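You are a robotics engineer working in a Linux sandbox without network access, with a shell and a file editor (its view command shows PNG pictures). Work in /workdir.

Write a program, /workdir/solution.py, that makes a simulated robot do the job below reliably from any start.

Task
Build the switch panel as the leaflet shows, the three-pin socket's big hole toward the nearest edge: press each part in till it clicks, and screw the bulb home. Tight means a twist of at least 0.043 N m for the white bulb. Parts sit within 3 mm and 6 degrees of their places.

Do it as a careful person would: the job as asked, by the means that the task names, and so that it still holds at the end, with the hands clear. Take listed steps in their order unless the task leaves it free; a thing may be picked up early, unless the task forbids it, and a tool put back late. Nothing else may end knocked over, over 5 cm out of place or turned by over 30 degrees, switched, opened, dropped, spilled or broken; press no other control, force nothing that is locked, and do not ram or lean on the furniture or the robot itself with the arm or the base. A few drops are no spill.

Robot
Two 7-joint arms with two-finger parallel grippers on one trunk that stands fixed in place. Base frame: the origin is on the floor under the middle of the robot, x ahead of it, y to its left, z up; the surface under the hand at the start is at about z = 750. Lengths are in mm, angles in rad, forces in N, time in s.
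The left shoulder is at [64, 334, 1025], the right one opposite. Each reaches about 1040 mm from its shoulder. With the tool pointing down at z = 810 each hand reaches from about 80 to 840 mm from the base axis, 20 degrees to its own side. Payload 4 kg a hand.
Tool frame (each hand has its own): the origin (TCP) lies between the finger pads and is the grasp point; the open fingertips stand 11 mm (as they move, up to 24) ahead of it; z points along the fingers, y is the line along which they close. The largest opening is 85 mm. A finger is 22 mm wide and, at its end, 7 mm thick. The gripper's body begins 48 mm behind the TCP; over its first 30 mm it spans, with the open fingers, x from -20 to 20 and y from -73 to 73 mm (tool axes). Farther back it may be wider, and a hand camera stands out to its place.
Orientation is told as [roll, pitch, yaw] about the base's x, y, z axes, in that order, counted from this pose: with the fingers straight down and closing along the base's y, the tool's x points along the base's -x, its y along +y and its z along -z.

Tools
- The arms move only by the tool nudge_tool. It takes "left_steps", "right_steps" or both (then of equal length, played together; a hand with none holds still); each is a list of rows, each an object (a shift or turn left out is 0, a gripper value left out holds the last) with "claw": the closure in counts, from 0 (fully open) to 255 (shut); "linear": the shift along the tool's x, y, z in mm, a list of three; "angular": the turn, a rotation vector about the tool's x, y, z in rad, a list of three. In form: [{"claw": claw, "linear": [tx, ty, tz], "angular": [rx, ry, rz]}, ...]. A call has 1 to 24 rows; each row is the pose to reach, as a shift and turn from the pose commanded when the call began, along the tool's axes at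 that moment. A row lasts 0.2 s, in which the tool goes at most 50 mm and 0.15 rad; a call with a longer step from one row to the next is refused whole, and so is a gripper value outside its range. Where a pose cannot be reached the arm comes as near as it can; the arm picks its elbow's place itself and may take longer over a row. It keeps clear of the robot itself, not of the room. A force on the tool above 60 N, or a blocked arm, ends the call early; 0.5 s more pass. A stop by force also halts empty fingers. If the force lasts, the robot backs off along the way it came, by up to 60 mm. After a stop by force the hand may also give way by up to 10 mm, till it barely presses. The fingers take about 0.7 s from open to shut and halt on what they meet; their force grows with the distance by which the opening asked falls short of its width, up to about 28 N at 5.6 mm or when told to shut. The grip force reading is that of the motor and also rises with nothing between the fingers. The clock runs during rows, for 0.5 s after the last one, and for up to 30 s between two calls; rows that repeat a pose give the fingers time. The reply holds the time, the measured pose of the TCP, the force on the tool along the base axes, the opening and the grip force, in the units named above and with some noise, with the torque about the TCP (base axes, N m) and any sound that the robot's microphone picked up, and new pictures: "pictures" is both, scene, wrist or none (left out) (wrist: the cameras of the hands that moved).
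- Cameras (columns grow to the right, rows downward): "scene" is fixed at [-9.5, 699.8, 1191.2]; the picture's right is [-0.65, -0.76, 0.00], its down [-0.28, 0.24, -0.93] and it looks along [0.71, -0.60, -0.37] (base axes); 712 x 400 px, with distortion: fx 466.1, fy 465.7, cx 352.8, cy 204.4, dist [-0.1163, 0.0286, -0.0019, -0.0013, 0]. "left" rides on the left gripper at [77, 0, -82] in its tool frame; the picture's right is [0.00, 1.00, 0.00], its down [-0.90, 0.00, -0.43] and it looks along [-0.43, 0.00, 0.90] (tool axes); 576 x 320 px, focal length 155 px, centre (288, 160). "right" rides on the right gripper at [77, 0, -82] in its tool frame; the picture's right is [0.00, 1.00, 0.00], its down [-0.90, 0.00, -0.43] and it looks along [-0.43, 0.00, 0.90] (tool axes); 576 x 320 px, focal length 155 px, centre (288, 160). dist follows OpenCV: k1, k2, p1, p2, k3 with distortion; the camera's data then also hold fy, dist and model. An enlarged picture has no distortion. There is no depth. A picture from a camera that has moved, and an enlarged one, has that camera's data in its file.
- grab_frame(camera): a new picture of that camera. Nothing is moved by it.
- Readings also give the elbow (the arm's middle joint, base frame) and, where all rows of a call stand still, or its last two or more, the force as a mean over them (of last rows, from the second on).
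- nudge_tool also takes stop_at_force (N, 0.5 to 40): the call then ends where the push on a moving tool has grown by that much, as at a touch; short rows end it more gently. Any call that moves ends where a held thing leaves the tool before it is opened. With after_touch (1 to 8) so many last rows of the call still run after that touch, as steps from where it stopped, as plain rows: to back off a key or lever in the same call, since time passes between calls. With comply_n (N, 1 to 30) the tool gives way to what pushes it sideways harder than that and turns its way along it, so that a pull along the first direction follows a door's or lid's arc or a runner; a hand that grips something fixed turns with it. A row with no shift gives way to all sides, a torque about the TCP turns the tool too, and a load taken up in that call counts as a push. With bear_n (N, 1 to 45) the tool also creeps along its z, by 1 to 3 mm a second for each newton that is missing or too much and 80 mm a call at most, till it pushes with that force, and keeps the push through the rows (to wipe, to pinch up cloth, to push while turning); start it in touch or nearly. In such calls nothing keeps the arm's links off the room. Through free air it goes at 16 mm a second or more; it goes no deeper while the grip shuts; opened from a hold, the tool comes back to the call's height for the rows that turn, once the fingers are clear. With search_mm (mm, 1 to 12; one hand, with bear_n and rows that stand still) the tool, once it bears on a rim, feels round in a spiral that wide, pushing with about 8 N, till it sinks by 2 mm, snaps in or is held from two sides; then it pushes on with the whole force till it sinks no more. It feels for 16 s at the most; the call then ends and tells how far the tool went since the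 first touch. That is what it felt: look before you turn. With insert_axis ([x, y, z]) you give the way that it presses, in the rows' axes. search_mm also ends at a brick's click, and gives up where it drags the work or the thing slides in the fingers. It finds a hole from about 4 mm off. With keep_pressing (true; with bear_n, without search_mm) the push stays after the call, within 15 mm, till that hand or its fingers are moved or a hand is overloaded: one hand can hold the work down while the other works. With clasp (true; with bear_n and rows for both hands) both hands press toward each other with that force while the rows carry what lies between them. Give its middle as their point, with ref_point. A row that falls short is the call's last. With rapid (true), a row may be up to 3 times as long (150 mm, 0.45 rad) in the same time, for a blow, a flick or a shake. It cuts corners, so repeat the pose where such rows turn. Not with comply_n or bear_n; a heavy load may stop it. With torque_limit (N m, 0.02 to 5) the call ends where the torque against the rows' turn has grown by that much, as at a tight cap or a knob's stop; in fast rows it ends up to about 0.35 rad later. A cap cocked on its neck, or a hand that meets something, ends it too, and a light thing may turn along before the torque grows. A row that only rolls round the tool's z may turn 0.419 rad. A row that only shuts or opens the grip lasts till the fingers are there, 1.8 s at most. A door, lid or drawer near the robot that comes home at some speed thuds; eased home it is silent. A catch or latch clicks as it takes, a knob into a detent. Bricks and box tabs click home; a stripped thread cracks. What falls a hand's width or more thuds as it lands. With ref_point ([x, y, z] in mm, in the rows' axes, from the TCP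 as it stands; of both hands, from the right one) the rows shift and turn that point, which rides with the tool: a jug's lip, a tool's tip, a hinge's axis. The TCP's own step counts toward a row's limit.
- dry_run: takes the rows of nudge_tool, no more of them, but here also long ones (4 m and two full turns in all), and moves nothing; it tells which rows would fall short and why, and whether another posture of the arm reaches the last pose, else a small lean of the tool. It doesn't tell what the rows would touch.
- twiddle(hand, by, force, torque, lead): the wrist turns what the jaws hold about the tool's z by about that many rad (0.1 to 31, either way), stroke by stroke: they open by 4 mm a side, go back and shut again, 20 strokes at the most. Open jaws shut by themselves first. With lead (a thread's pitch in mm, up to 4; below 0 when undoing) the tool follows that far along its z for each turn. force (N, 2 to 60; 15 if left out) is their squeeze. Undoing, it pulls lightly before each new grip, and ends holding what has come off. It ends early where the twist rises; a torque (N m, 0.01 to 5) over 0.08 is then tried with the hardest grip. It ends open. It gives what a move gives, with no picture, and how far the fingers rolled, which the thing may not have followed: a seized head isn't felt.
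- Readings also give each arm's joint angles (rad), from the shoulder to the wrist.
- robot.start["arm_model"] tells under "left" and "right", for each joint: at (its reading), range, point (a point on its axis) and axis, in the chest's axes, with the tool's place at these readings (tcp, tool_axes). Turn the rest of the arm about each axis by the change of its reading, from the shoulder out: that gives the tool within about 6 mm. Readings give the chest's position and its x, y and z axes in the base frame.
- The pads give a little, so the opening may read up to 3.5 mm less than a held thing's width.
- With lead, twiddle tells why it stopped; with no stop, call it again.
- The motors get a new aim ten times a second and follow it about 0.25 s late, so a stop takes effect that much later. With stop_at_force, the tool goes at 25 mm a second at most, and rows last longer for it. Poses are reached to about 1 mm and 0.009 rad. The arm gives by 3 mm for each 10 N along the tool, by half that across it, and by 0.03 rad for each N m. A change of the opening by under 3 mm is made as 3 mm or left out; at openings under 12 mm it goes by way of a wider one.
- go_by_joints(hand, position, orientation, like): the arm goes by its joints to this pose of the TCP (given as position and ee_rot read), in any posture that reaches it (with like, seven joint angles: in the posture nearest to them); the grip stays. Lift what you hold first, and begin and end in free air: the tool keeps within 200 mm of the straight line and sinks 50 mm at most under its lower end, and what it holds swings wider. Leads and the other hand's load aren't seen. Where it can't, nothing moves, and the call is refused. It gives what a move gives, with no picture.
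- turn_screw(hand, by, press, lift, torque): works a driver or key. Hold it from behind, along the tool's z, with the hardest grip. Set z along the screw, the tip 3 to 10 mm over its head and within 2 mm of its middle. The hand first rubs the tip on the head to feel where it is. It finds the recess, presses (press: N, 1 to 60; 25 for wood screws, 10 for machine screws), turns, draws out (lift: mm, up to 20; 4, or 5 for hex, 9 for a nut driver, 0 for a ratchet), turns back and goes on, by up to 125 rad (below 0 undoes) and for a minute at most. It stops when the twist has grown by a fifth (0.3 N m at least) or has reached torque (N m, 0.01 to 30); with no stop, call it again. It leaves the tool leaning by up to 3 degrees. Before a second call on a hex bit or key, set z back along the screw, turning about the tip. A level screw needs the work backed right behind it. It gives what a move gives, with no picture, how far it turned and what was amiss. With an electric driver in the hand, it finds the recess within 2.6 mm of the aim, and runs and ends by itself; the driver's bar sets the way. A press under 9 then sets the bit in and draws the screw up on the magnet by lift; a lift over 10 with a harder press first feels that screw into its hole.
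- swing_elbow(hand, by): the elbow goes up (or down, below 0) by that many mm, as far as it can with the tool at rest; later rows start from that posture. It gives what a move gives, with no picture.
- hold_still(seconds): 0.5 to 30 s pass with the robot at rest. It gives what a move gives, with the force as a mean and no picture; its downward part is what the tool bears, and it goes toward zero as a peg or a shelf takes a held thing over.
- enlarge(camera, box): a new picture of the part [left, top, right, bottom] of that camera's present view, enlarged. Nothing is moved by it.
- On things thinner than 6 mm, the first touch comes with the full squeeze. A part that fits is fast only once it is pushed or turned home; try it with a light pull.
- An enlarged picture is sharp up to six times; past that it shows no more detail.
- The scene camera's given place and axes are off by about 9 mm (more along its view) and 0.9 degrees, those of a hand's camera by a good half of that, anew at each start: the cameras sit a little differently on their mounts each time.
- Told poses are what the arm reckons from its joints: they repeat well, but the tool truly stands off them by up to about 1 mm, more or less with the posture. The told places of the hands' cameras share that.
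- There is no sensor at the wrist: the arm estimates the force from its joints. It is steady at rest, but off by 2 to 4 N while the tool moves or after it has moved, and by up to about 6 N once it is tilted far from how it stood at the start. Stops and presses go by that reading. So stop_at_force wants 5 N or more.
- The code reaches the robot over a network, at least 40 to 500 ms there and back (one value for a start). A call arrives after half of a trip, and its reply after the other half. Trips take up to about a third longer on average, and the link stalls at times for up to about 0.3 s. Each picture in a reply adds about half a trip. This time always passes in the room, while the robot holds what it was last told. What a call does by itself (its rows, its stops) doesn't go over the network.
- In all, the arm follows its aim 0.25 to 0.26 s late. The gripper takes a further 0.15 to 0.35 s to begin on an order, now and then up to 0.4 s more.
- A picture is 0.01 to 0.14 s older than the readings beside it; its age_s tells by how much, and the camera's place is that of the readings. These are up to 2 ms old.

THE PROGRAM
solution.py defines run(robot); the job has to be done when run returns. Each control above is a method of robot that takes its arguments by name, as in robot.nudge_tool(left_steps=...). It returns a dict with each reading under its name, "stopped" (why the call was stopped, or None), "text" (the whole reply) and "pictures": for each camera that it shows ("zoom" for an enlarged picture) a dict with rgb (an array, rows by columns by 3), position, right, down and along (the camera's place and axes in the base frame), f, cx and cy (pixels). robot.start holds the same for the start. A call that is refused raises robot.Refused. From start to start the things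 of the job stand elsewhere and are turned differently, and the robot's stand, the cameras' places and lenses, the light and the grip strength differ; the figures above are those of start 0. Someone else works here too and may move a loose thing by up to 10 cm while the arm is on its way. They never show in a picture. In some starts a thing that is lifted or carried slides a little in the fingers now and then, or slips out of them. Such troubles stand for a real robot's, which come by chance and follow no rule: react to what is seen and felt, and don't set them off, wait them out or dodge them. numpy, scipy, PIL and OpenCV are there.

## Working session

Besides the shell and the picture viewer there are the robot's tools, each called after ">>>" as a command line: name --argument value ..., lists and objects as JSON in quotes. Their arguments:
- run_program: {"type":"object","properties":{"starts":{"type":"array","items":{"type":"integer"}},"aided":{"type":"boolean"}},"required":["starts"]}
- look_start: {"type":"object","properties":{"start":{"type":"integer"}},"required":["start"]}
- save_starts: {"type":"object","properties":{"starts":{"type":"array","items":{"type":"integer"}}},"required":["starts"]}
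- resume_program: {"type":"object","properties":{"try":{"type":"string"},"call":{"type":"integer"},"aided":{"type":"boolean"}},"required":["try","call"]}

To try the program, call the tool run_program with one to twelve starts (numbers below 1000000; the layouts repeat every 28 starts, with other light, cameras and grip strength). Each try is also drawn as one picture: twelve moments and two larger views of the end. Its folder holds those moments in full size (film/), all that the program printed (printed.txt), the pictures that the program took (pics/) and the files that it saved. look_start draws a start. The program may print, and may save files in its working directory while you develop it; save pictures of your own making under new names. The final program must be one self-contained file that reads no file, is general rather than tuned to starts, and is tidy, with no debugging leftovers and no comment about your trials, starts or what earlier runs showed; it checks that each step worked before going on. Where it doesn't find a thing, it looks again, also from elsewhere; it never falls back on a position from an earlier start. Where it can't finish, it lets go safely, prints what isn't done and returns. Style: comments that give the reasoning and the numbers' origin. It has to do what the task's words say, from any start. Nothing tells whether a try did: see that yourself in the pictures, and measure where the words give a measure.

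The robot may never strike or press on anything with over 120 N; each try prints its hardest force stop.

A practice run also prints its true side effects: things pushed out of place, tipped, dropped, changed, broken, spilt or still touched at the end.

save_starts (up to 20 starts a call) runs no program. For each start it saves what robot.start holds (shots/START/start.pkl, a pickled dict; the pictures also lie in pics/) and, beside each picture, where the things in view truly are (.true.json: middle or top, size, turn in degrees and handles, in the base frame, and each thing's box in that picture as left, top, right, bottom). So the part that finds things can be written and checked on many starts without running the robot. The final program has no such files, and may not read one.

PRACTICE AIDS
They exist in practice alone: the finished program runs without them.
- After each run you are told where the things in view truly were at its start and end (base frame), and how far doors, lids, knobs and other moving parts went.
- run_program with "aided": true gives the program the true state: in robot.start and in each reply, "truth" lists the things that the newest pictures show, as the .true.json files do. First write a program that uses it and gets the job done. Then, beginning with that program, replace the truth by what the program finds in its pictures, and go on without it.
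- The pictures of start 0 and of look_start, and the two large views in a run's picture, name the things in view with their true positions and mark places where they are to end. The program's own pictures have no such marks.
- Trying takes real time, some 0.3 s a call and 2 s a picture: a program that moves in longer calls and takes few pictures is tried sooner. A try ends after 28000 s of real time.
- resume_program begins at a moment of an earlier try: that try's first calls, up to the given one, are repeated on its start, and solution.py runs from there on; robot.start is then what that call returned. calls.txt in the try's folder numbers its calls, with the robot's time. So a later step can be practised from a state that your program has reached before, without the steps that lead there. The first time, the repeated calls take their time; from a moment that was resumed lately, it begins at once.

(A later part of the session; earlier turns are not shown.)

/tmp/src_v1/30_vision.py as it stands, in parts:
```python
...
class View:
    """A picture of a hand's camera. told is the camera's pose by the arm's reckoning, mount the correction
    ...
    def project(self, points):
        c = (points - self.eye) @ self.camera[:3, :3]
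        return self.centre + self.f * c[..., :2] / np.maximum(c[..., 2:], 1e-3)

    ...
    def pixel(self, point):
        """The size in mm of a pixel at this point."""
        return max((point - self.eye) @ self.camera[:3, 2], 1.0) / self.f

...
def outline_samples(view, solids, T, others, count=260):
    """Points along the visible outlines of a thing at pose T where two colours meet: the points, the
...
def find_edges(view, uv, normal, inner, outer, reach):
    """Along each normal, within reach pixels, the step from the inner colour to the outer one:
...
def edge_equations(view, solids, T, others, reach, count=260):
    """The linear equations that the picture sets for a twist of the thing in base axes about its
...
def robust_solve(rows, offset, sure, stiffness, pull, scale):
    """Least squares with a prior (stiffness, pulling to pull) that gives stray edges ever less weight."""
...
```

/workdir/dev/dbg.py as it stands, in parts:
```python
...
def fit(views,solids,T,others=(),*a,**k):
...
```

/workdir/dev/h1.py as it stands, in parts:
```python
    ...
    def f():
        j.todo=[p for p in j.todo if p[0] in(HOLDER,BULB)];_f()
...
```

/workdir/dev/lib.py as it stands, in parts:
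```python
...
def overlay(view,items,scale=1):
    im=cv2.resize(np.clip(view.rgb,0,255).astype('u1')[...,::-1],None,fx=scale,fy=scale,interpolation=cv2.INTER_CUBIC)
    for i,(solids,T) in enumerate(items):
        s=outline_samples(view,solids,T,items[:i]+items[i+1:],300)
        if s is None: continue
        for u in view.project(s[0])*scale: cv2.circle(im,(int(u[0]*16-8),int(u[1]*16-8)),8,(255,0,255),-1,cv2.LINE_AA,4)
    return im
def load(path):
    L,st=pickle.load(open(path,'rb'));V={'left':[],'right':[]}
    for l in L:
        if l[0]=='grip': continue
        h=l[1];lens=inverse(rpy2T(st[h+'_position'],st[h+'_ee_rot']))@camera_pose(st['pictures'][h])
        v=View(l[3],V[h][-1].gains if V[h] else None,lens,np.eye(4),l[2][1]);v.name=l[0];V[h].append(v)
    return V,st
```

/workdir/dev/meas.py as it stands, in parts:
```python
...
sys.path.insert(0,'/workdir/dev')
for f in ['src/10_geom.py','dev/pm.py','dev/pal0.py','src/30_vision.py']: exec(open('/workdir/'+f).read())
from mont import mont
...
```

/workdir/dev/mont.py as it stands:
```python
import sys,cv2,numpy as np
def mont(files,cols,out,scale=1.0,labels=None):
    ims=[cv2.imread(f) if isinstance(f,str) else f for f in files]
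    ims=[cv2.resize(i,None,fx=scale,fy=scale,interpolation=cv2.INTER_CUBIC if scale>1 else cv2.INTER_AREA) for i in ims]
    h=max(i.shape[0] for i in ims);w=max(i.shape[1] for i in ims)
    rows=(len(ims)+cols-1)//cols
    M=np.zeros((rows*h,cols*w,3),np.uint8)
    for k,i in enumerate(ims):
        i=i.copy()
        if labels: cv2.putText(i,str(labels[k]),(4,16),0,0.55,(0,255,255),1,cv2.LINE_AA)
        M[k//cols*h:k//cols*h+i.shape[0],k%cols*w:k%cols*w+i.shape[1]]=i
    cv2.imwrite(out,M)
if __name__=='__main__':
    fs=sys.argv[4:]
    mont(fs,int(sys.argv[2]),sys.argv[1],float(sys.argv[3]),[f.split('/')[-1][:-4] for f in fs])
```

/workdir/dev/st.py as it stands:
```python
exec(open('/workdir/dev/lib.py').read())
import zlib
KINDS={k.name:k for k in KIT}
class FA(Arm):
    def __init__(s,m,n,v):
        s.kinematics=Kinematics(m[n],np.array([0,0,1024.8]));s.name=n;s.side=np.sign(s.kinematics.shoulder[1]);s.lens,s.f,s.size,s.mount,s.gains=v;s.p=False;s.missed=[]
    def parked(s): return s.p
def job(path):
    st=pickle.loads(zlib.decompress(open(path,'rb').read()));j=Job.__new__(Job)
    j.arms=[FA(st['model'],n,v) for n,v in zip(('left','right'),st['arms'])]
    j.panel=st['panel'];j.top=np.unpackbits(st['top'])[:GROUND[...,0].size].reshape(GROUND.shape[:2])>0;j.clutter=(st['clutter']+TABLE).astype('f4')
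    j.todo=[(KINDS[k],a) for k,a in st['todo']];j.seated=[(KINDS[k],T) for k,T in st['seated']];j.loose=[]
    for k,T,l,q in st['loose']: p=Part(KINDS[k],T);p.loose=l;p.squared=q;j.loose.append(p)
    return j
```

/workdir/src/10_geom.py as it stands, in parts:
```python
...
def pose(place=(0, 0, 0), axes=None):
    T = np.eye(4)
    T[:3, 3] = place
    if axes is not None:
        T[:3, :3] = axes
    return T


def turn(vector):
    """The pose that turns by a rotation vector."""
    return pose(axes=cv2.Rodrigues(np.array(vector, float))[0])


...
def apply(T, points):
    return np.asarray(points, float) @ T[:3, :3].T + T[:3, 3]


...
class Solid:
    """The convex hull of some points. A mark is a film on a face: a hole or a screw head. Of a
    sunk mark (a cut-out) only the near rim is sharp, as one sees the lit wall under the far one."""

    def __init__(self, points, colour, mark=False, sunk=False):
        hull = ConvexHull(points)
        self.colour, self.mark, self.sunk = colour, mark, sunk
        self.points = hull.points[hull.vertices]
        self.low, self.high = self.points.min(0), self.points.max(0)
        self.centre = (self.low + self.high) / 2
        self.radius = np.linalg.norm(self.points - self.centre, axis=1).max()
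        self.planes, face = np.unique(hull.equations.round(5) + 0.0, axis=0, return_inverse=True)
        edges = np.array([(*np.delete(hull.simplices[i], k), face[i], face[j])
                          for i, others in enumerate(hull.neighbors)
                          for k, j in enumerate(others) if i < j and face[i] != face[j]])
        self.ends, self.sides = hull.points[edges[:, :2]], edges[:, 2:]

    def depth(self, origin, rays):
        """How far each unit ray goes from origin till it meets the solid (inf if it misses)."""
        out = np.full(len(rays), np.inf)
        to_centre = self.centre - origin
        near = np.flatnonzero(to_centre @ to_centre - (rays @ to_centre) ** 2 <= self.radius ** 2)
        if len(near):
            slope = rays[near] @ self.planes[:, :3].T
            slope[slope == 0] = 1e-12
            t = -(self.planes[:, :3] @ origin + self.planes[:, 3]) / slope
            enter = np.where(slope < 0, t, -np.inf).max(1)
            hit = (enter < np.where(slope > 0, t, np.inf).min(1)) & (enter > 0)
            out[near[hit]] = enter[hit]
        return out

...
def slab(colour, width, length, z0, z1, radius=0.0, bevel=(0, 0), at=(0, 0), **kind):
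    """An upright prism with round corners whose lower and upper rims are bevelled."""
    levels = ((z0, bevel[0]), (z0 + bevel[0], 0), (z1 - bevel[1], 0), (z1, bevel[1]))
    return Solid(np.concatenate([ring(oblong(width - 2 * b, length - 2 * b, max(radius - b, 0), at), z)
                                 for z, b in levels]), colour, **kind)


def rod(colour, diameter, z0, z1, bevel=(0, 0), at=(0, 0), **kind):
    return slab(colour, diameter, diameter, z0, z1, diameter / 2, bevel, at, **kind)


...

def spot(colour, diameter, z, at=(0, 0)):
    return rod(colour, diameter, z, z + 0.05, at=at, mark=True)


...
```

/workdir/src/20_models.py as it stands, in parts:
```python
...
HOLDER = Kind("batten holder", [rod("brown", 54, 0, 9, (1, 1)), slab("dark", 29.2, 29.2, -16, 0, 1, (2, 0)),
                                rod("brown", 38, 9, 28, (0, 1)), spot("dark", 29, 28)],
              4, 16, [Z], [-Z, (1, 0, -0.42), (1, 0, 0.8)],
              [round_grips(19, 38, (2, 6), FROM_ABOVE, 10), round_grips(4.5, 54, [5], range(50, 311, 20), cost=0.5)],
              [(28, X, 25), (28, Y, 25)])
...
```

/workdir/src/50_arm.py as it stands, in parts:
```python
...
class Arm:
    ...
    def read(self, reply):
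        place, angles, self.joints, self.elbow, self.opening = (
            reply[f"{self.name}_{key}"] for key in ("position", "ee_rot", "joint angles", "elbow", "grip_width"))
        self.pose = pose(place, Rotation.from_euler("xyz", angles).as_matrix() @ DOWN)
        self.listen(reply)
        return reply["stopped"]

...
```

>>> run_program --starts '[13,0]' --aided true

```text
start 13: the program ran to its end; ended at 263 s after 99 calls; force stops 0; side effects: none; picture: runs/017_start13/film.png
truly, at the start (base frame, mm): switch panel box middle [605.0, -23.0, 777.0], turned -92.0 degrees; white switch middle [378.0, 113.0, 762.0], turned 64.0 degrees; white switch middle [683.0, 379.0, 762.0], turned 50.0 degrees; white switch middle [428.0, -3.0, 762.0], turned -137.0 degrees; white switch middle [864.0, 292.0, 762.0], turned 178.0 degrees; white switch middle [415.0, 193.0, 762.0], turned 180.0 degrees; white switch middle [575.0, 338.0, 762.0], turned 163.0 degrees; porcelain fuse middle [434.0, 324.0, 762.0], turned -140.0 degrees; porcelain fuse middle [600.0, 231.0, 762.0], turned -95.0 degrees; porcelain fuse middle [792.0, 418.0, 762.0], turned -103.0 degrees; red indicator middle [578.0, -299.0, 762.0], turned 42.0 degrees; two-pin socket middle [434.0, -305.0, 762.0], turned -127.0 degrees; three-pin socket middle [550.0, -390.0, 762.0], turned -98.0 degrees; fan regulator middle [800.0, -354.0, 767.0], turned 100.0 degrees; batten holder middle [392.0, -377.0, 772.0], turned -177.0 degrees; blue knob middle [742.0, -117.0, 758.0], turned 44.0 degrees
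truly, at the end (base frame, mm): switch panel box middle [605.0, -23.0, 777.0], turned -92.0 degrees; white switch middle [378.0, 113.0, 762.0], turned 64.0 degrees; white switch middle [683.0, 379.0, 762.0], turned 50.0 degrees; white switch middle [428.0, -3.0, 762.0], turned -137.0 degrees; white switch middle [864.0, 292.0, 762.0], turned 178.0 degrees; white switch middle [415.0, 193.0, 762.0], turned 180.0 degrees; white switch middle [575.0, 338.0, 762.0], turned 163.0 degrees; porcelain fuse middle [434.0, 324.0, 762.0], turned -140.0 degrees; porcelain fuse middle [600.0, 231.0, 762.0], turned -95.0 degrees; porcelain fuse middle [792.0, 418.0, 762.0], turned -103.0 degrees; red indicator middle [578.0, -299.0, 762.0], turned 42.0 degrees; two-pin socket middle [434.0, -305.0, 762.0], turned -127.0 degrees; three-pin socket middle [550.0, -390.0, 762.0], turned -98.0 degrees; fan regulator middle [800.0, -354.0, 767.0], turned 100.0 degrees; batten holder middle [642.0, -151.0, 802.0], turned -1.0 degrees; blue knob middle [742.0, -117.0, 758.0], turned 44.0 degrees
1, 1297.0]
chest position: [-0.0, 0.3, 1024.8]
chest axes: [[1.0, 0.0, 0.0], [0.0, 1.0, 0.0], [0.0, 0.0, 1.0]]
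fingers rolled: 12.13
strokes: 6
stopped: the twist at the wrist rose to the torque asked for the twist at the wrist rose to the torque asked for
      #93 twiddle fingers rolled: 0.035 / strokes: 2 / stopped: the twist at the wrist rose to the torque asked for
time: 243.1
left_position: [422.3, 520.7, 1068.7]
left_ee_rot: [0.002, 0.0, 3.136]
left_force: [-0.4, -0.3, 0.0]
left_mean force: [-0.31, -0.33, 0.08]
left_moment: [0.09, -0.11, -0.07]
left_grip_width: 85.2
left_grip_force: 0.1
left_joint angles: [-0.307, 0.239, 0.237, 1.513, -0.059, 1.398, 0.555]
left_elbow: [154.9, 366.0, 1432.9]
right_position: [642.0, -151.7, 868.7]
right_ee_rot: [-0.021, -0.01, 2.789]
right_force: [-1.5, -1.0, 0.4]
right_mean force: [-1.29, -0.84, 0.28]
right_moment: [0.24, -0.14, 0.04]
right_grip_width: 63.5
right_grip_force: 0.1
right_joint angles: [0.382, 0.859, 0.215, 1.121, -0.199, 1.18, -0.517]
right_elbow: [358.0, -215.9, 1299.2]
chest position: [-0.0, 0.3, 1024.8]
chest axes: [[1.0, 0.0, 0.0], [0.0, 1.0, 0.0], [0.0, 0.0, 1.0]]
fingers rolled: 0.035
strokes: 2
stopped: the twist at the wrist rose to the torque asked for the twist at the wrist rose to the torque asked for
      #94 twiddle fingers rolled: 0.035 / strokes: 2 / stopped: the twist at the wrist rose to the torque asked for
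time: 255.9
left_position: [422.3, 520.7, 1068.7]
left_ee_rot: [0.002, 0.0, 3.136]
left_force: [0.1, -0.6, 0.0]
left_mean force: [0.2, -0.42, 0.0]
left_moment: [0.11, -0.01, 0.02]
left_grip_width: 85.2
left_grip_force: 0.0
left_joint angles: [-0.307, 0.239, 0.237, 1.513, -0.059, 1.398, 0.555]
left_elbow: [154.9, 366.0, 1432.9]
right_position: [641.9, -151.4, 869.3]
right_ee_rot: [-0.018, -0.012, 2.715]
right_force: [0.8, 0.8, 0.7]
right_mean force: [0.79, 0.8, 0.71]
right_moment: [-0.06, -0.01, 0.11]
right_grip_width: 64.5
right_grip_force: 0.1
right_joint angles: [0.391, 0.859, 0.229, 1.117, -0.209, 1.183, -0.585]
right_elbow: [358.1, -213.0, 1298.3]
chest position: [-0.0, 0.3, 1024.8]
chest axes: [[1.0, 0.0, 0.0], [0.0, 1.0, 0.0], [0.0, 0.0, 1.0]]
fingers rolled: 0.035
strokes: 2
stopped: the twist at the wrist rose to the torque asked for the twist at the wrist rose to the torque asked for
    fit23 see_panel q 0.94 [604.6 -24.  791.6] [-0.9  0.1 -0.4  0.  -0.1 -0. ]
    fit24 see_seated q 0.99 [ 641.3 -151.7  805.5] [ 0.1 -0.  -4.1  0.2  0.7 -0. ]
The panel is built.
real 319

start 0: the program ran to its end; ended at 253 s after 143 calls; force stops 0; side effects: none; picture: runs/017_start0/film.png
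truly, at the start (base frame, mm): switch panel box middle [698.0, 60.0, 777.0], turned -90.0 degrees; white switch middle [458.0, 104.0, 762.0], turned -46.0 degrees; white switch middle [719.0, 396.0, 762.0], turned -73.0 degrees; white switch middle [634.0, 473.0, 762.0], turned -135.0 degrees; white switch middle [877.0, 332.0, 762.0], turned -20.0 degrees; white switch middle [430.0, 363.0, 762.0], turned 84.0 degrees; white switch middle [652.0, 318.0, 762.0], turned 116.0 degrees; porcelain fuse middle [840.0, 46.0, 762.0], turned -67.0 degrees; porcelain fuse middle [767.0, 307.0, 762.0], turned 42.0 degrees; porcelain fuse middle [869.0, 458.0, 762.0], turned -20.0 degrees; red indicator middle [401.0, -237.0, 762.0], turned -31.0 degrees; two-pin socket middle [606.0, -321.0, 762.0], turned 104.0 degrees; three-pin socket middle [672.0, -197.0, 762.0], turned 169.0 degrees; fan regulator middle [540.0, 73.0, 767.0], turned -48.0 degrees; batten holder middle [599.0, -168.0, 772.0], turned 82.0 degrees; blue knob middle [873.0, -225.0, 758.0], turned -101.0 degrees
truly, at the end (base frame, mm): switch panel box middle [698.0, 60.0, 777.0], turned -90.0 degrees; white switch middle [458.0, 104.0, 762.0], turned -46.0 degrees; white switch middle [719.0, 396.0, 762.0], turned -73.0 degrees; white switch middle [634.0, 473.0, 762.0], turned -135.0 degrees; white switch middle [877.0, 332.0, 762.0], turned -20.0 degrees; white switch middle [430.0, 363.0, 762.0], turned 84.0 degrees; white switch middle [652.0, 318.0, 762.0], turned 116.0 degrees; porcelain fuse middle [840.0, 46.0, 762.0], turned -67.0 degrees; porcelain fuse middle [767.0, 307.0, 762.0], turned 42.0 degrees; porcelain fuse middle [869.0, 458.0, 762.0], turned -20.0 degrees; red indicator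 middle [401.0, -237.0, 762.0], turned -31.0 degrees; two-pin socket middle [606.0, -321.0, 762.0], turned 104.0 degrees; three-pin socket middle [672.0, -197.0, 762.0], turned 169.0 degrees; fan regulator middle [540.0, 73.0, 767.0], turned -48.0 degrees; batten holder middle [739.0, -66.0, 802.0], turned -1.0 degrees; blue knob middle [873.0, -225.0, 758.0], turned -101.0 degrees
.0, 1279.0]
chest position: [0.1, -0.1, 1024.8]
chest axes: [[1.0, 0.0, 0.0], [0.0, 1.0, 0.0], [0.0, 0.0, 1.0]]
fingers rolled: 0.035
strokes: 2
stopped: the twist at the wrist rose to the torque asked for the twist at the wrist rose to the torque asked for
      #137 twiddle fingers rolled: 0.035 / strokes: 2 / stopped: the twist at the wrist rose to the torque asked for
time: 234.1
left_position: [420.7, 519.5, 1071.8]
left_ee_rot: [0.0, -0.003, -3.14]
left_force: [1.0, -1.0, -0.2]
left_mean force: [1.0, -0.99, -0.12]
left_moment: [0.37, 0.38, 0.09]
left_grip_width: 85.2
left_grip_force: 0.1
left_joint angles: [-0.278, 0.236, 0.271, 1.51, -0.061, 1.408, 0.552]
left_elbow: [154.0, 363.1, 1433.9]
right_position: [735.7, -68.6, 872.4]
right_ee_rot: [-0.011, 0.352, -2.451]
right_force: [-0.1, -0.1, -1.5]
right_mean force: [-0.18, -0.02, -1.54]
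right_moment: [-0.08, 0.03, -0.08]
right_grip_width: 64.4
right_grip_force: 0.1
right_joint angles: [0.333, 0.916, 0.059, 1.038, -0.243, 0.878, 0.515]
right_elbow: [377.1, -226.1, 1281.1]
chest position: [0.1, -0.1, 1024.8]
chest axes: [[1.0, 0.0, 0.0], [0.0, 1.0, 0.0], [0.0, 0.0, 1.0]]
fingers rolled: 0.035
strokes: 2
stopped: the twist at the wrist rose to the torque asked for the twist at the wrist rose to the torque asked for
      #138 twiddle fingers rolled: 0.035 / strokes: 2 / stopped: the twist at the wrist rose to the torque asked for
time: 246.1
left_position: [420.7, 519.5, 1071.8]
left_ee_rot: [0.0, -0.003, -3.14]
left_force: [2.5, -1.6, 0.1]
left_mean force: [2.44, -1.53, 0.16]
left_moment: [0.52, 0.57, -0.1]
left_grip_width: 85.2
left_grip_force: 0.1
left_joint angles: [-0.278, 0.236, 0.271, 1.51, -0.061, 1.408, 0.552]
left_elbow: [154.0, 363.1, 1433.9]
right_position: [735.5, -68.5, 872.6]
right_ee_rot: [-0.012, 0.349, -2.487]
right_force: [0.1, 0.6, -1.3]
right_mean force: [0.01, 0.64, -1.31]
right_moment: [-0.05, 0.2, -0.29]
right_grip_width: 64.4
right_grip_force: 0.0
right_joint angles: [0.344, 0.915, 0.07, 1.042, -0.241, 0.873, 0.473]
right_elbow: [376.1, -223.0, 1281.0]
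chest position: [0.1, -0.1, 1024.8]
chest axes: [[1.0, 0.0, 0.0], [0.0, 1.0, 0.0], [0.0, 0.0, 1.0]]
fingers rolled: 0.035
strokes: 2
stopped: the twist at the wrist rose to the torque asked for the twist at the wrist rose to the torque asked for
    fit27 see_panel q 0.91 [699.1  59.8 791. ] [ 0.7 -0.3 -1.   0.1  0.  -0.2]
    fit28 see_seated q 0.99 [740.9 -66.2 811. ] [ 0.   0.   2.2 -0.2  0.3 -0. ]
The panel is built.
real 317
```

```bash
cd /workdir; for n in 13 0; do grep -v "^left_\|^right_\|^chest\|^time\|^fingers\|^strokes\|^stopped" runs/017_start$n/printed.txt | cut -c1-180; done
```

```text
  SURVEY #44 18 missing [] low [('batten holder', [393.0, -380.0, 766.0], 0.41)]
      #45 swing_elbow 
    fit1 see_part q 0.47 [ 390.7 -379.6  765.8] [-2.3  0.1 -0.1 -0.  -0.1 -0. ]
    fit2 see_square q 0.59 [ 390.7 -379.6  765.8] [ -0.   -0.   -0.1   0.    0.  -11.3]
    fit3 see_square q 0.22 [ 390.7 -379.6  765.8] [ 0.   0.   0.  -0.   0.  -0.7]
    fit4 see_square q 0.12 [ 390.8 -379.5  765.9] [ 0.   0.   0.   0.   0.  -5.9]
    fit5 see_square q 0.07 [ 390.7 -379.6  765.8] [-0.  -0.  -0.   0.   0.   0.4]
    fit6 see_square q 0.61 [ 390.7 -379.6  765.7] [-0.  -0.1 -0.1  0.  -0.  14.7]
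    fit7 see_square q 0.56 [ 390.7 -379.6  765.8] [-0.  -0.  -0.1  0.  -0.   2.5]
  t=92 #49 batten holder right [ 390.7 -379.6  765.8] 9 > 9 (126, 42, 0) w 38 short 0.0 cost 0.0  slack 16
    fit8 see_part q 0.49 [ 390.4 -377.3  765.8] [-0.3  2.3 -0.   0.1  0.1  0. ]
    line #54 9 z 801.3 err [ 0.4 -0.5 -0.2] 0.3 deg F [-0.8  0.1  1.6] w 54.5
    fit9 see_held q 0.59 [ 641.9 -151.7  842.9] [-0.8  0.4 -0.7  0.5 -0.   0. ]
    fit10 see_held q 0.33 [ 642.7 -152.5  837.6] [-0.3  0.6 -0.1 -2.4 -0.5 -0. ]
    fit11 see_held q 0.24 [ 643.9 -157.5  845.3] [-0.1  0.4  0.6  0.4  0.1  0. ]
    fit12 see_held q 0.07 [ 641.6 -147.1  842.1] [ 0.2 -0.7 -0.5  1.   0.2  0. ]
    fit13 see_held q 0.30 [ 642.3 -152.5  849.1] [-0.1 -1.4 -0.4  1.6  0.3  0. ]
    fit14 see_held q 0.28 [ 644.5 -160.3  845.9] [-0.1  0.4  0.3  0.7  0.2  0. ]
    fit15 see_held q 0.13 [ 640.8 -143.5  843.8] [ 0.  -0.2 -0.1  0.7  0.1  0. ]
    fit16 see_panel q 0.76 [604.8 -24.  791.5] [-0.7  0.2 -0.5  0.  -0.   0.1]
    line #62  z 847.3 err [0.6 0.9 0.4] 0.1 deg F [ 0.1 -1.4  0.3] w 37.2
    line #63  z 846.9 err [ 0.2 -0.8 -0. ] 0.1 deg F [-0.3 -0.8 -0.1] w 37.2
    line #64 14 z 841.7 err [-0.6  0.3  5.8] 0.3 deg F [-3.5 -2.3 10.4] w 36.8
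      #65 nudge_tool the right tool went since the first touch: [-0.5, -0.6, -8.3] / stopped in row 2 (right hand): it sank and bears again, or is held from two sides; the commande
      #66 nudge_tool heard: snap / stopped in row 6 (right hand): force
    line #66 24 z 832.0 err [ 0.3 -0.1 28.4] 0.1 deg F [0.4 0.5 1.6] w 36.8
  t=133 #68 bulb right [ 396.8 -264.9  761.6] 28v > 50 (126, 42, 18) w 45 short 0.0 cost 0.7  slack 16
    fit17 see_part q 0.97 [ 396.7 -264.5  761.7] [-0.1  0.4  0.1  0.2 -0.1  0.5]
    line #73 9 z 784.4 err [ 0.5 -0.1  0.9] 0.3 deg F [ 0.1 -0.9  2.2] w 61.2
    fit18 see_held q 0.89 [ 642.2 -151.8  854. ] [-0.  -0.  -0.2  0.3  0.1 -0. ]
    fit19 see_panel q 0.75 [604.9 -23.5 791.8] [-0.6  0.7 -0.2  0.   0.   0. ]
    line #80  z 882.8 err [-0.3  0.   0.2] 0.4 deg F [-0.2  0.5  1.8] w 44.0
    line #81 14 z 872.3 err [0.1 0.2 0.7] 0.5 deg F [-0.9  0.6  5.6] w 44.0
    line #82 7 z 869.9 err [-0.1  0.1  2.3] 0.4 deg F [-0.7  0.5  7.6] w 43.5
      #85 swing_elbow 
    fit20 see_panel q 0.95 [605.2 -24.3 791.8] [-0.3 -0.1 -0.2  0.   0.   0. ]
    fit21 see_seated q 1.00 [ 642.  -151.9  812.7] [-0.   0.   2.9 -0.5 -0.2 -0. ]
    fit22 see_panel q 0.96 [605.  -24.1 792. ] [-0.5  0.1 -0.   0.   0.   0. ]
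    line #91 8 z 873.9 err [ 0.   0.2 -0. ] 0.3 deg F [ 0.3 -0.6  2.7] w 65.5
      #92 twiddle fingers rolled: 12.13 / strokes: 6 / stopped: the twist at the wrist rose to the torque asked for
      #93 twiddle fingers rolled: 0.035 / strokes: 2 / stopped: the twist at the wrist rose to the torque asked for
      #94 twiddle fingers rolled: 0.035 / strokes: 2 / stopped: the twist at the wrist rose to the torque asked for
    fit23 see_panel q 0.94 [604.6 -24.  791.6] [-0.9  0.1 -0.4  0.  -0.1 -0. ]
    fit24 see_seated q 0.99 [ 641.3 -151.7  805.5] [ 0.1 -0.  -4.1  0.2  0.7 -0. ]
The panel is built.
real 319

  SURVEY #44 18 missing [] low [('batten holder', [598.0, -167.0, 766.0], 0.45), ('two-pin socket', [606.0, -321.0, 766.0], 0.37), ('black plug', [699.0, -337.0, 763.0], 0.34)]
    fit1 see_part q 0.36 [ 597.5 -167.8  765.8] [-0.9 -0.6 -0.1  0.2 -0.1 -0. ]
Looking again: the batten holder isn't where it was seen
    fit2 check_panel q 0.92 [698.4  60.1 792. ] [-0.1 -0.1 -0.   0.   0.  -0.1]
  SURVEY #81 2 missing [] low []
  NEW []
    fit3 see_part q 0.45 [ 598.8 -165.2  765.6] [ 0.   2.3 -0.3 -0.1 -0.  -0. ]
    fit4 see_square q 0.60 [ 598.7 -165.2  765.6] [-0.  -0.  -0.  -0.  -0.  -7.8]
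    fit5 see_square q 0.17 [ 598.8 -165.2  765.6] [  0.1  -0.    0.    0.   -0.  -11.2]
    fit6 see_square q 0.05 [ 598.8 -165.2  765.6] [-0.  -0.   0.   0.   0.   0.4]
    fit7 see_square q 0.06 [ 598.8 -165.2  765.6] [-0.   0.  -0.   0.   0.   1.9]
    fit8 see_square q 0.22 [ 598.8 -165.2  765.6] [ 0.  -0.   0.  -0.  -0.   0.5]
    fit9 see_square q 0.59 [ 598.7 -165.2  765.6] [-0.1 -0.  -0.  -0.   0.   6.7]
  t=128 #84 batten holder right [ 598.8 -165.2  765.6] 9 > 9 (126, 42, 0) w 38 short 0.0 cost 0.5  slack 16
    fit10 see_part q 0.47 [ 601.6 -166.8  765.6] [ 2.9 -1.6  0.   0.1  0.1  0. ]
    line #89 9 z 801.4 err [ 0.5 -0.2  0.1] 0.1 deg F [ 0.1  0.5 -0.7] w 54.0
      #92 swing_elbow 
    fit11 see_held q 0.48 [740.1 -66.6 842.5] [-0.3 -0.9 -0.6  0.2  0.1  0. ]
    fit12 see_held q 0.17 [741.4 -65.6 837. ] [-0.1 -0.1 -0.3 -0.3  1.1  0. ]
    fit13 see_held q 0.20 [746.  -64.3 844.3] [-0.2 -0.1  0.1  0.3 -0.8 -0. ]
    fit14 see_held q 0.08 [735.3 -67.3 841.6] [ 0.5  0.1 -0.4 -0.1  0.6 -0. ]
    fit15 see_held q 0.33 [740.8 -66.2 849.1] [ 1.4 -0.1  0.  -0.1  0.6 -0. ]
    fit16 see_held q 0.19 [748.9 -63.3 845. ] [-0.   0.1 -0.1 -0.1  0.2 -0. ]
    fit17 see_held q 0.12 [731.8 -68.2 843.5] [-0.  -0.1  0.1  0.  -0.  -0. ]
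    fit18 see_panel q 0.94 [699.1  59.4 790.9] [ 0.7 -0.8 -1.1  0.1  0.  -0.1]
    line #97  z 845.9 err [-0.7  0.1 -0.4] 0.2 deg F [ 1.3  0.2 -0.8] w 36.8
    line #98  z 846.6 err [0.4 0.3 0.3] 0.3 deg F [ 1.4 -1.8 -1.6] w 36.8
    line #99 14 z 835.0 err [ 0.4  0.6 -0.3] 0.2 deg F [1.6 1.3 0.4] w 36.8
      #100 nudge_tool heard: snap / stopped in row 7 (right hand): force
    line #100 24 z 831.9 err [-0.3  0.1 26.9] 0.5 deg F [1.1 0.7 0.6] w 36.8
  t=160 #102 bulb right [564.7 -16.5 761.5] 1 > 1 [412.3 -69.3 762. ] w 25.6 short 0.0 cost 3.5  slack 16
    fit19 see_part q 0.87 [563.5 -15.2 760.9] [-1.2  1.3 -0.6  0.8 -0.   0.2]
    line #106 9 z 781.9 err [ 0.1 -0.5 -0.3] 0.2 deg F [-0.1 -1.2 -0.3] w 42.0
    fit20 see_held q 0.85 [411.  -68.8 796.3] [-0.8 -0.3 -0.6 -0.2 -0.1 -0.1]
    line #112 6 z 782.2 err [0.1 0.  0.2] 0.2 deg F [-1.3 -1.1 -2.2] w 27.2
  t=180 #114 bulb right [412.4 -69.3 762. ] 28v > 49 (126, 42, 18) w 45 short 0.0 cost 0.7  slack 16
    fit21 see_part q 0.93 [410.4 -68.8 761.2] [-2.   0.4 -0.8  0.9  0.5  1.3]
    line #118 9 z 782.4 err [ 0.2 -0.2  0.3] 0.2 deg F [-1.3 -0.7  0.3] w 60.8
    fit22 see_held q 0.82 [741.4 -66.4 853.7] [ 0.7 -0.3 -0.8 -0.5  1.3  0. ]
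    fit23 see_panel q 0.97 [699.5  61.7 791.2] [ 1.2  1.5 -0.8 -0.  -0.   0.1]
    line #125  z 883.3 err [0.2 0.3 0.8] 0.3 deg F [ 1.6  1.4 -0.7] w 43.2
    line #126 14 z 872.4 err [ 0.2 -0.   0.9] 0.3 deg F [-0.2  2.1  1. ] w 43.2
    line #127 7 z 868.8 err [-0.1  0.5  1.3] 0.3 deg F [0.6 2.8 4.4] w 42.8
    fit24 see_panel q 0.89 [698.9  60.  790.9] [ 0.5 -0.2 -1.1  0.1  0.  -0.2]
    fit25 see_seated q 1.00 [740.7 -66.1 811.1] [ 0.   0.   2.4 -0.4  0.4 -0. ]
    fit26 see_panel q 0.89 [698.9  60.1 791. ] [ 0.6 -0.1 -1.   0.   0.  -0.2]
    line #135 8 z 871.7 err [-0.6 -0.  -0.4] 0.5 deg F [-0.2  1.7 -0.6] w 65.2
      #136 twiddle fingers rolled: 0.035 / strokes: 2 / stopped: the twist at the wrist rose to the torque asked for
      #137 twiddle fingers rolled: 0.035 / strokes: 2 / stopped: the twist at the wrist rose to the torque asked for
      #138 twiddle fingers rolled: 0.035 / strokes: 2 / stopped: the twist at the wrist rose to the torque asked for
    fit27 see_panel q 0.91 [699.1  59.8 791. ] [ 0.7 -0.3 -1.   0.1  0.  -0.2]
    fit28 see_seated q 0.99 [740.9 -66.2 811. ] [ 0.   0.   2.2 -0.2  0.3 -0. ]
The panel is built.
real 317
```

```bash
cd /workdir; python3 dev/mont.py view/m.png 3 0.9 runs/017_start13/f00{1,6,8,9}.jpg runs/017_start0/f0{01,10}.jpg; python3 - <<'E'
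exec(open('/workdir/dev/lib.py').read())
for n in range(28):
    P,M,F=pickle.load(open(f'dev/found{n}.pkl','rb'));p=apply(P,(126,42,14+51+12))
    s=min(np.linalg.norm(p+309.5*Z-(60,y,1024.8)) for y in(330,-330));print(n,P[:2,3].round(),round(s),end='; ')
E
```

```text
0 [698.  61.] 746; 1 [598. -40.] 622; 2 [598.  10.] 637; 3 [599. -91.] 611; 4 [599. -90.] 612; 5 [648.  61.] 700; 6 [588.  51.] 642; 7 [443. -24.] 447; 8 [578. -49.] 605; 9 [659.   3.] 691; 10 [643.   2.] 657; 11 [429. -32.] 402; 12 [629. -37.] 673; 13 [606. -24.] 628; 14 [647.  60.] 699; 15 [598.   9.] 637; 16 [504.  75.] 477; 17 [597. -39.] 622; 18 [631. -40.] 653; 19 [484. -16.] 493; 20 [648.   9.] 683; 21 [599.  11.] 638; 22 [566.  91.] 641; 23 [598.  60.] 655; 24 [648. -41.] 669; 25 [558.  94.] 690; 26 [598. -90.] 611; 27 [461.  -6.] 588; 
```

View /workdir/view/m.png

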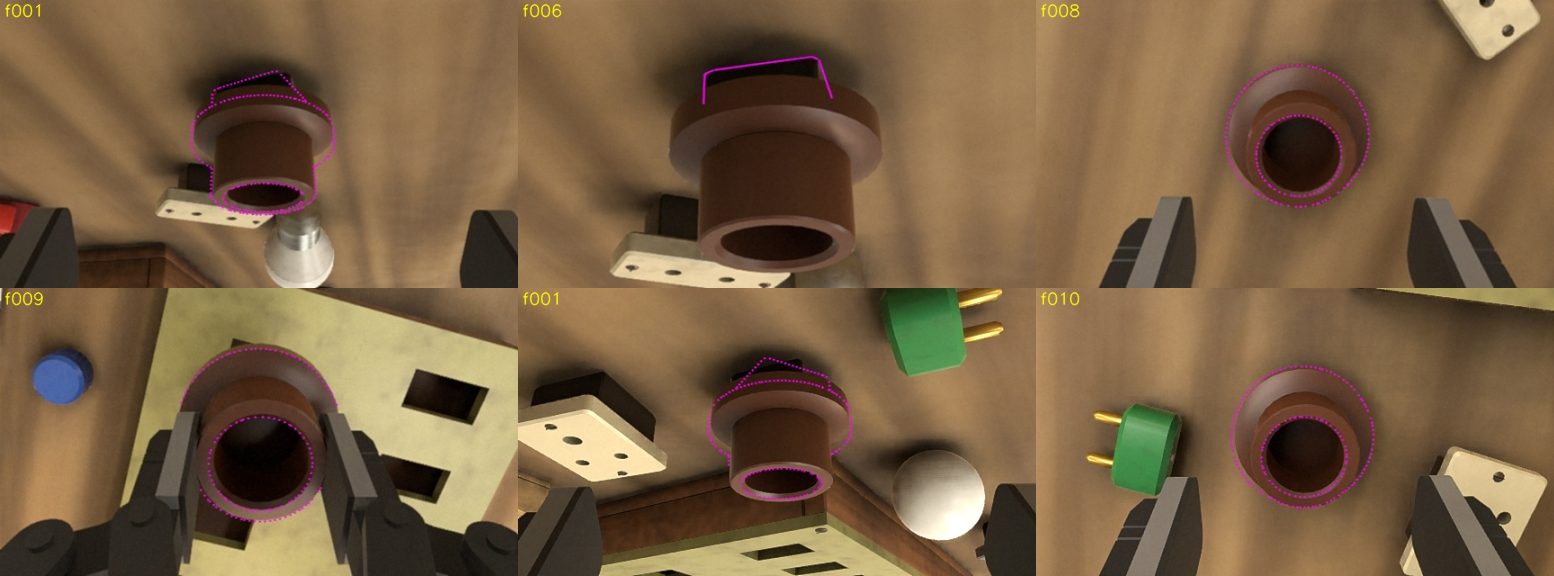

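```bash
cd /workdir; cat >> dev/st.py <<'E'
from PIL import Image
def pic(run,n,arm,opening=85):
    fs=sorted(glob.glob(f'runs/{run}/pics/*_zoom.png'));f=fs[n] if isinstance(n,int) else f'runs/{run}/pics/{n}_zoom.png'
    c=json.load(open(f[:-3]+'json'));c['rgb']=np.array(Image.open(f).convert('RGB'));return View(c,arm.gains,arm.lens,arm.mount,opening)
E
ls runs/017_start13/pics/*_zoom.png | wc -l; ls runs/017_start0/pics/*_zoom.png | sed -n 29,60p | xargs -n1 basename | tr '\n' ' '; cat runs/017_start13/pics/$(ls runs/017_start13/pics | grep zoom.json | tail -1) | head -c 500; ls runs/017*/state*
cat > /tmp/a.py <<'E'
exec(open('/workdir/dev/st.py').read())
ims=[]
for run,st,items in(('017_start13',44,((28,(390.7,-379.6,765.8),-1),(30,(390.4,-377.3,765.8),0),(31,(641.9,-151.7,842.9),0))),('017_start0',44,((28,(597.5,-167.8,765.8),0),(55,(601.6,-166.8,765.6),0)))):
    j=job(f'runs/{run}/state{st:03d}.pkl')
    for n,p,a in items:
        v=pic(run,n,j.arms[1],54 if p[2]<800 else 37);T=pose(p)
        T,q=fit([v],HOLDER.solids,T,[],(4,4,.7,.02,.02,.01),reach=3)
        pts,nor,inn,out,own=outline_samples(v,HOLDER.solids,T,[]);off,sure=find_edges(v,v.project(pts),nor,inn,out,5)
        print(run,n,'q %.2f'%q,T[:3,3],'px %.2f'%v.pixel(T[:3,3]),[(k,int((own==k).sum()),round(float(np.median(off[own==k])*v.pixel(T[:3,3])),2),round(float(np.median(sure[own==k])),2)) for k in set(own.tolist())])
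        im=np.clip(v.rgb,0,255).astype('u1')[...,::-1];im=cv2.resize(im,None,fx=2,fy=2,interpolation=cv2.INTER_CUBIC)
        for u,s in zip(v.project(pts)+nor*off[:,None],sure): cv2.circle(im,tuple((u*2).astype(int).tolist()),1,(0,255,0) if s>.12 else (0,0,255),-1)
        c=(v.project(T[:3,3]+14*Z)*2).astype(int);x=np.clip(c[0]-250,0,im.shape[1]-500);y=np.clip(c[1]-250,0,im.shape[0]-500);ims.append(im[y:y+500,x:x+500])
cv2.imwrite('view/m.png',np.hstack(ims[:4]))
E
python3 /tmp/a.py
```

```text
41
057_zoom.png 062_zoom.png 063_zoom.png 064_zoom.png 066_zoom.png 067_zoom.png 068_zoom.png 071_zoom.png 072_zoom.png 073_zoom.png 075_zoom.png 076_zoom.png 077_zoom.png 080_zoom.png 081_zoom.png 082_zoom.png 084_zoom.png 085_zoom.png 086_zoom.png 089_zoom.png 090_zoom.png 091_zoom.png 093_zoom.png 094_zoom.png 095_zoom.png 098_zoom.png 099_zoom.png 103_zoom.png 111_zoom.png 112_zoom.png 123_zoom.png 130_zoom.png {"position": [711.6, -184.5, 1009.6], "right": [-0.4128, -0.9107, -0.0167], "down": [-0.8212, 0.3642, 0.4393], "along": [-0.3939, 0.1951, -0.8982], "f": 585.2, "cx": 265.4, "cy": 165.6, "age_s": 0.057}runs/017_start0/state044.pkl
runs/017_start0/state081.pkl
runs/017_start0/state102.pkl
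runs/017_start0/state142.pkl
runs/017_start13/state044.pkl
runs/017_start13/state068.pkl
runs/017_start13/state098.pkl
017_start13 28 q 0.51 [ 390.64 -379.47  765.77] px 0.35 [(0, 58, -0.16, 0.01), (1, 25, 0.08, 0.3), (2, 38, -0.16, 0.38), (3, 40, 0.02, 0.36)]
017_start13 30 q 0.49 [ 390.34 -377.18  765.79] px 0.35 [(0, 71, -0.34, 0.35), (2, 14, 0.35, 0.49), (3, 50, -0.67, 0.18)]
017_start13 31 q 0.64 [ 641.58 -151.92  842.81] px 0.31 [(0, 34, -0.07, 0.41), (2, 26, -0.38, 0.07), (3, 51, -0.06, 0.2)]
017_start0 28 q 0.35 [ 597.28 -167.73  765.74] px 0.35 [(0, 57, -0.29, 0.02), (1, 27, -0.09, 0.25), (2, 37, -0.75, 0.13), (3, 40, 0.07, 0.39)]
017_start0 55 q 0.47 [ 602.58 -166.69  765.6 ] px 0.36 [(0, 69, -0.39, 0.37), (2, 17, 0.03, 0.66), (3, 50, -0.73, 0.18)]
```

View /workdir/view/m.png

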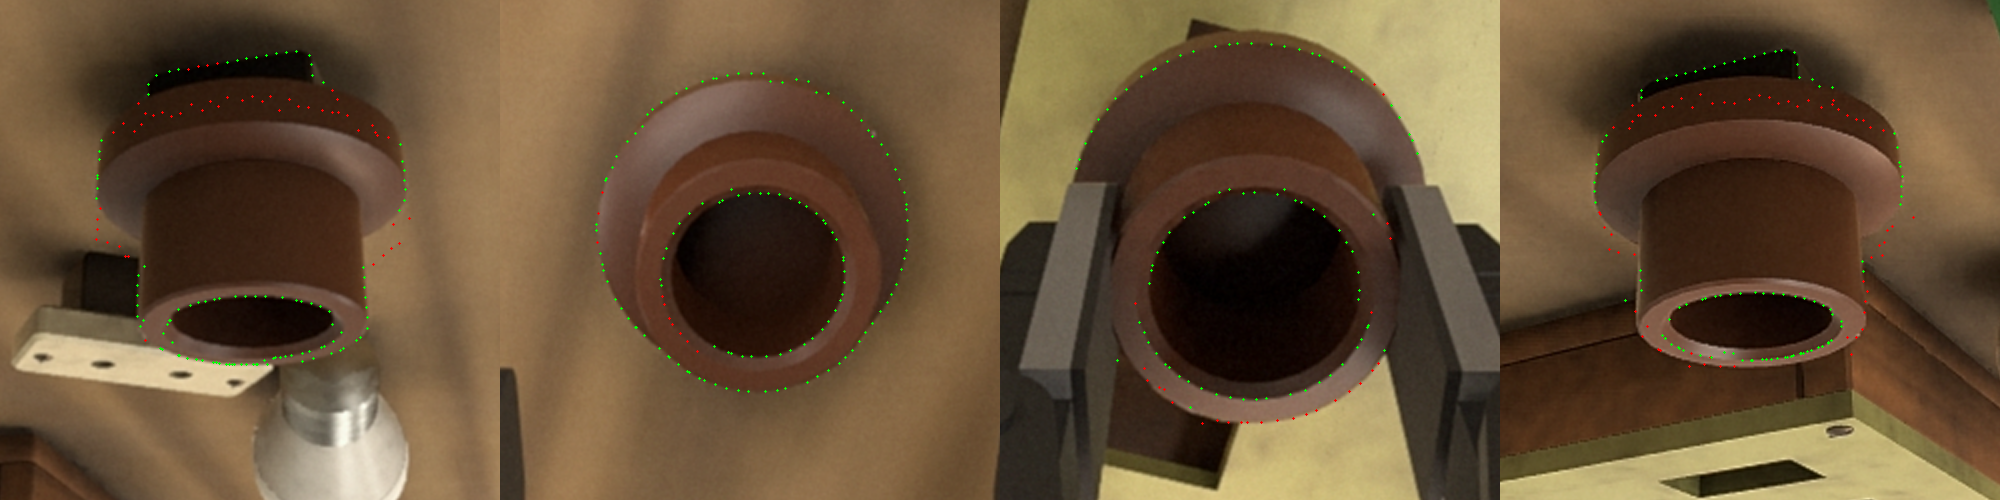

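```bash
cd /workdir; export OMP_NUM_THREADS=1 OPENBLAS_NUM_THREADS=1; cat > /tmp/a.py <<'E'
exec(open('/workdir/dev/st.py').read())
V=[]
for run,st,items in(('017_start13',44,((28,(390.7,-379.6,761.8),-3),(29,(390.7,-379.6,761.8),-3),(30,(390.4,-377.3,761.8),0),(31,(641.9,-151.7,838.9),0))),('017_start0',44,((28,(597.5,-167.8,761.8),-8),(54,(598.7,-165.2,761.8),-8),(55,(601.6,-166.8,761.6),0)))):
    j=job(f'runs/{run}/state{st:03d}.pkl')
    for n,p,a in items: V.append([pic(run,n,j.arms[1],54 if p[2]<800 else 37),pose(p)@turn(Z*np.radians(a))])
def mk(p): return [rod("brown",p[0],0,p[1],(p[6],p[6])),slab("dark",p[2],p[2],-12,0,1,(p[7],0)),rod("brown",p[3],p[1],32,(0,1)),spot("dark",p[4],p[5])]
p=np.array([54,8,29.2,37.4,28,31.5,1,1.5])
def score(p,refit=False):
    S=mk(p);tot=0
    for e in V:
        v,T=e
        if refit:
            T,q=fit([v],S,T,[],(4,4,.7 if T[2,3]<800 else 3,.02,.02,.2),reach=2);e[1]=T;print('%.2f'%q,end=' ')
        r,o,s=edge_equations(v,S,T,[],3,300);st=robust_solve(r,o,s,np.diag([.5,.5,5,1e4,1e4,100]),np.zeros(6),.6);tot+=np.mean((s>.12)*np.exp(-((o-r@st)/1.2)**2))
    return tot/len(V)
for it in range(3):
    best=score(p,True);print(p,best)
    for k in range(8):
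        for d in(.5,-.5):
            while True:
                q=p.copy();q[k]+=d/(1+(it>1))
                if q[5]>32 or min(q[6:])<0.1: break
                s=score(q)
                if s>best+.001: best,p=s,q
                else: break
print(score(p,True),p,[np.degrees(np.arctan2(T[1,0],T[0,0])).round() for v,T in V])
ims=[]
for v,T in [V[k] for k in(1,2,3,5)]:
    im=overlay(v,[(mk(p),T)],2);c=(v.project(T[:3,3]+14*Z)*2).astype(int);x=np.clip(c[0]-250,0,im.shape[1]-500);y=np.clip(c[1]-280,0,im.shape[0]-560);ims.append(im[y:y+560,x:x+500])
cv2.imwrite('view/m.png',np.hstack(ims))
E
python3 /tmp/a.py
```

```text
0.85 0.77 0.92 0.46 0.57 0.02 0.94 [54.   8.  29.2 37.4 28.  31.5  1.   1.5] 0.5578383308377489
0.86 0.77 0.90 0.45 0.57 0.07 0.93 [54.   8.5 29.2 37.9 28.  31.5  1.   1.5] 0.5713071936944626
0.89 0.78 0.93 0.48 0.60 0.08 0.94 [54.   8.5 29.2 37.9 28.  31.   1.   1.5] 0.5842348852581205
0.91 0.77 0.91 0.48 0.60 0.07 0.93 0.6022360569711998 [54.    8.5  29.2  37.9  28.   31.    0.75  1.5 ] [np.float64(2.0), np.float64(3.0), np.float64(-2.0), np.float64(-1.0), np.float64(-7.0), np.float64(-8.0), np.float64(0.0)]
```

View /workdir/view/m.png

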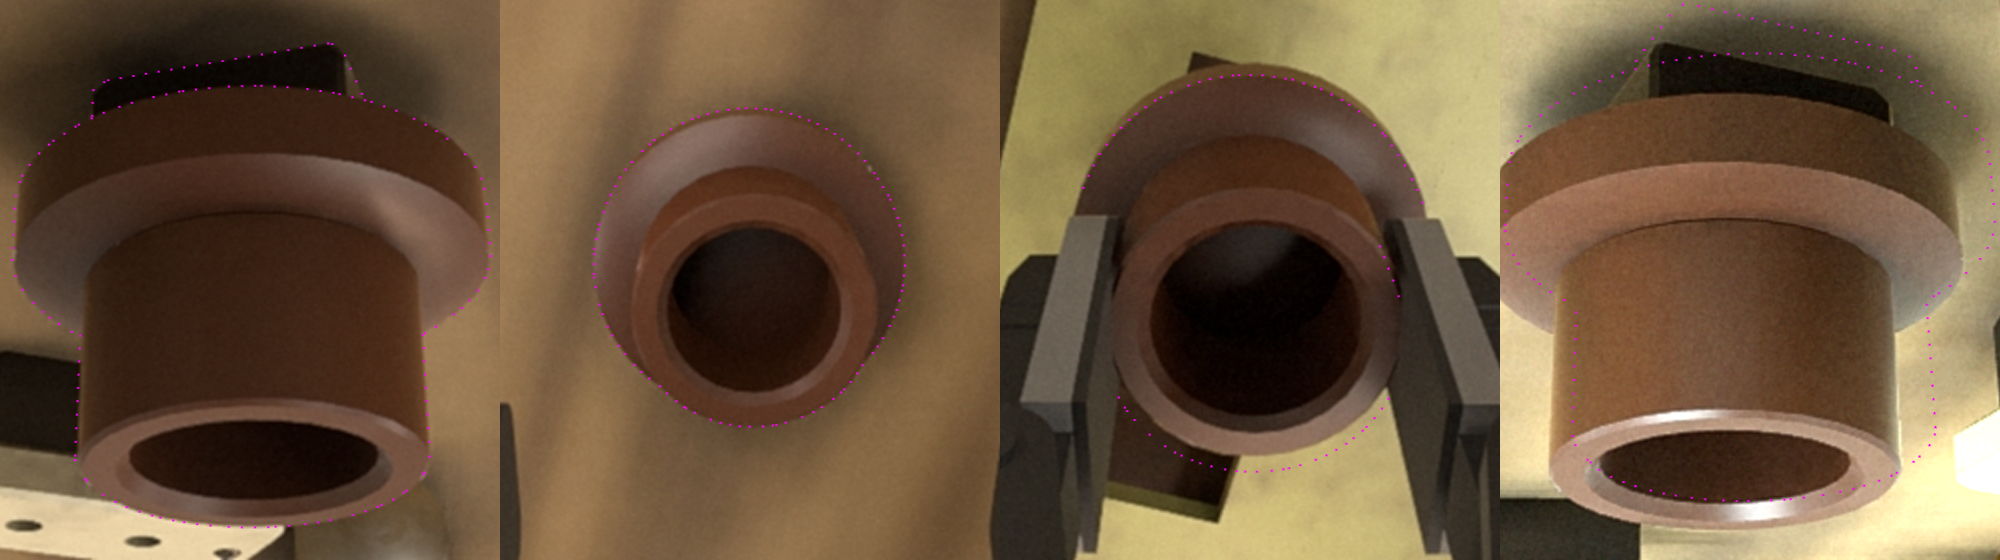

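```bash
cd /workdir; export OMP_NUM_THREADS=1 OPENBLAS_NUM_THREADS=1; cat > dev/ed.py <<'E'
def sub(f,a,b):
    f='/workdir/src/'+f if '/' not in f else f
    s=open(f).read();assert s.count(a)==1,(f,a,s.count(a));open(f,'w').write(s.replace(a,b))
E
python3 - <<'E'
exec(open('dev/ed.py').read())
sub('10_geom.py','''    sunk mark (a cut-out) only the near rim is sharp, as one sees the lit wall under the far one."""

    def __init__(self, points, colour, mark=False, sunk=False):
        hull = ConvexHull(points)
        self.colour, self.mark, self.sunk = colour, mark, sunk
''','''    sunk mark (a cut-out) only the near rim is sharp, as one sees the lit wall under the far one.
    A mark at the bottom of a countersink shows through so many mm of what is round it."""

    def __init__(self, points, colour, mark=False, sunk=False, through=0.0):
        hull = ConvexHull(points)
        self.colour, self.mark, self.sunk, self.through = colour, mark, sunk, through
''')
sub('10_geom.py','out[near[hit]] = enter[hit]','out[near[hit]] = enter[hit] - self.through')
sub('10_geom.py','''def spot(colour, diameter, z, at=(0, 0)):
    return rod(colour, diameter, z, z + 0.05, at=at, mark=True)''','''def spot(colour, diameter, z, at=(0, 0), through=0.0):
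    return rod(colour, diameter, z, z + 0.05, at=at, mark=True, through=through)''')
E
sed -i 's/spot("dark",p\[4\],p\[5\])/spot("dark",p[4],p[5],through=4.5)/; s/p=np.array(\[54,8,29.2,37.4,28,31.5,1,1.5\])/p=np.array([54,8.5,29.2,38,26.5,30.5,.7,1.5])/; s/(54,(598.7,-165.2,761.8),-8),//; s/for k in(1,2,3,5)/for k in(1,2,3,4)/' /tmp/a.py; python3 /tmp/a.py
```

```text
0.76 0.75 0.96 0.42 0.62 0.93 [54.   8.5 29.2 38.  26.5 30.5  0.7  1.5] 0.6532520953478415
0.81 0.74 0.95 0.41 0.62 0.92 [54.   8.5 28.7 38.  26.5 30.5  0.7  1.5] 0.6517510317472575
0.88 0.86 0.95 0.44 0.62 0.94 [53.5  9.  29.2 38.  26.5 30.   0.2  1.5] 0.6700618509453523
0.84 0.85 0.93 0.46 0.63 0.95 0.7140878350467602 [53.25  8.75 28.95 37.75 26.75 30.    0.2   1.5 ] [np.float64(3.0), np.float64(4.0), np.float64(-1.0), np.float64(-1.0), np.float64(-7.0), np.float64(1.0)]
```

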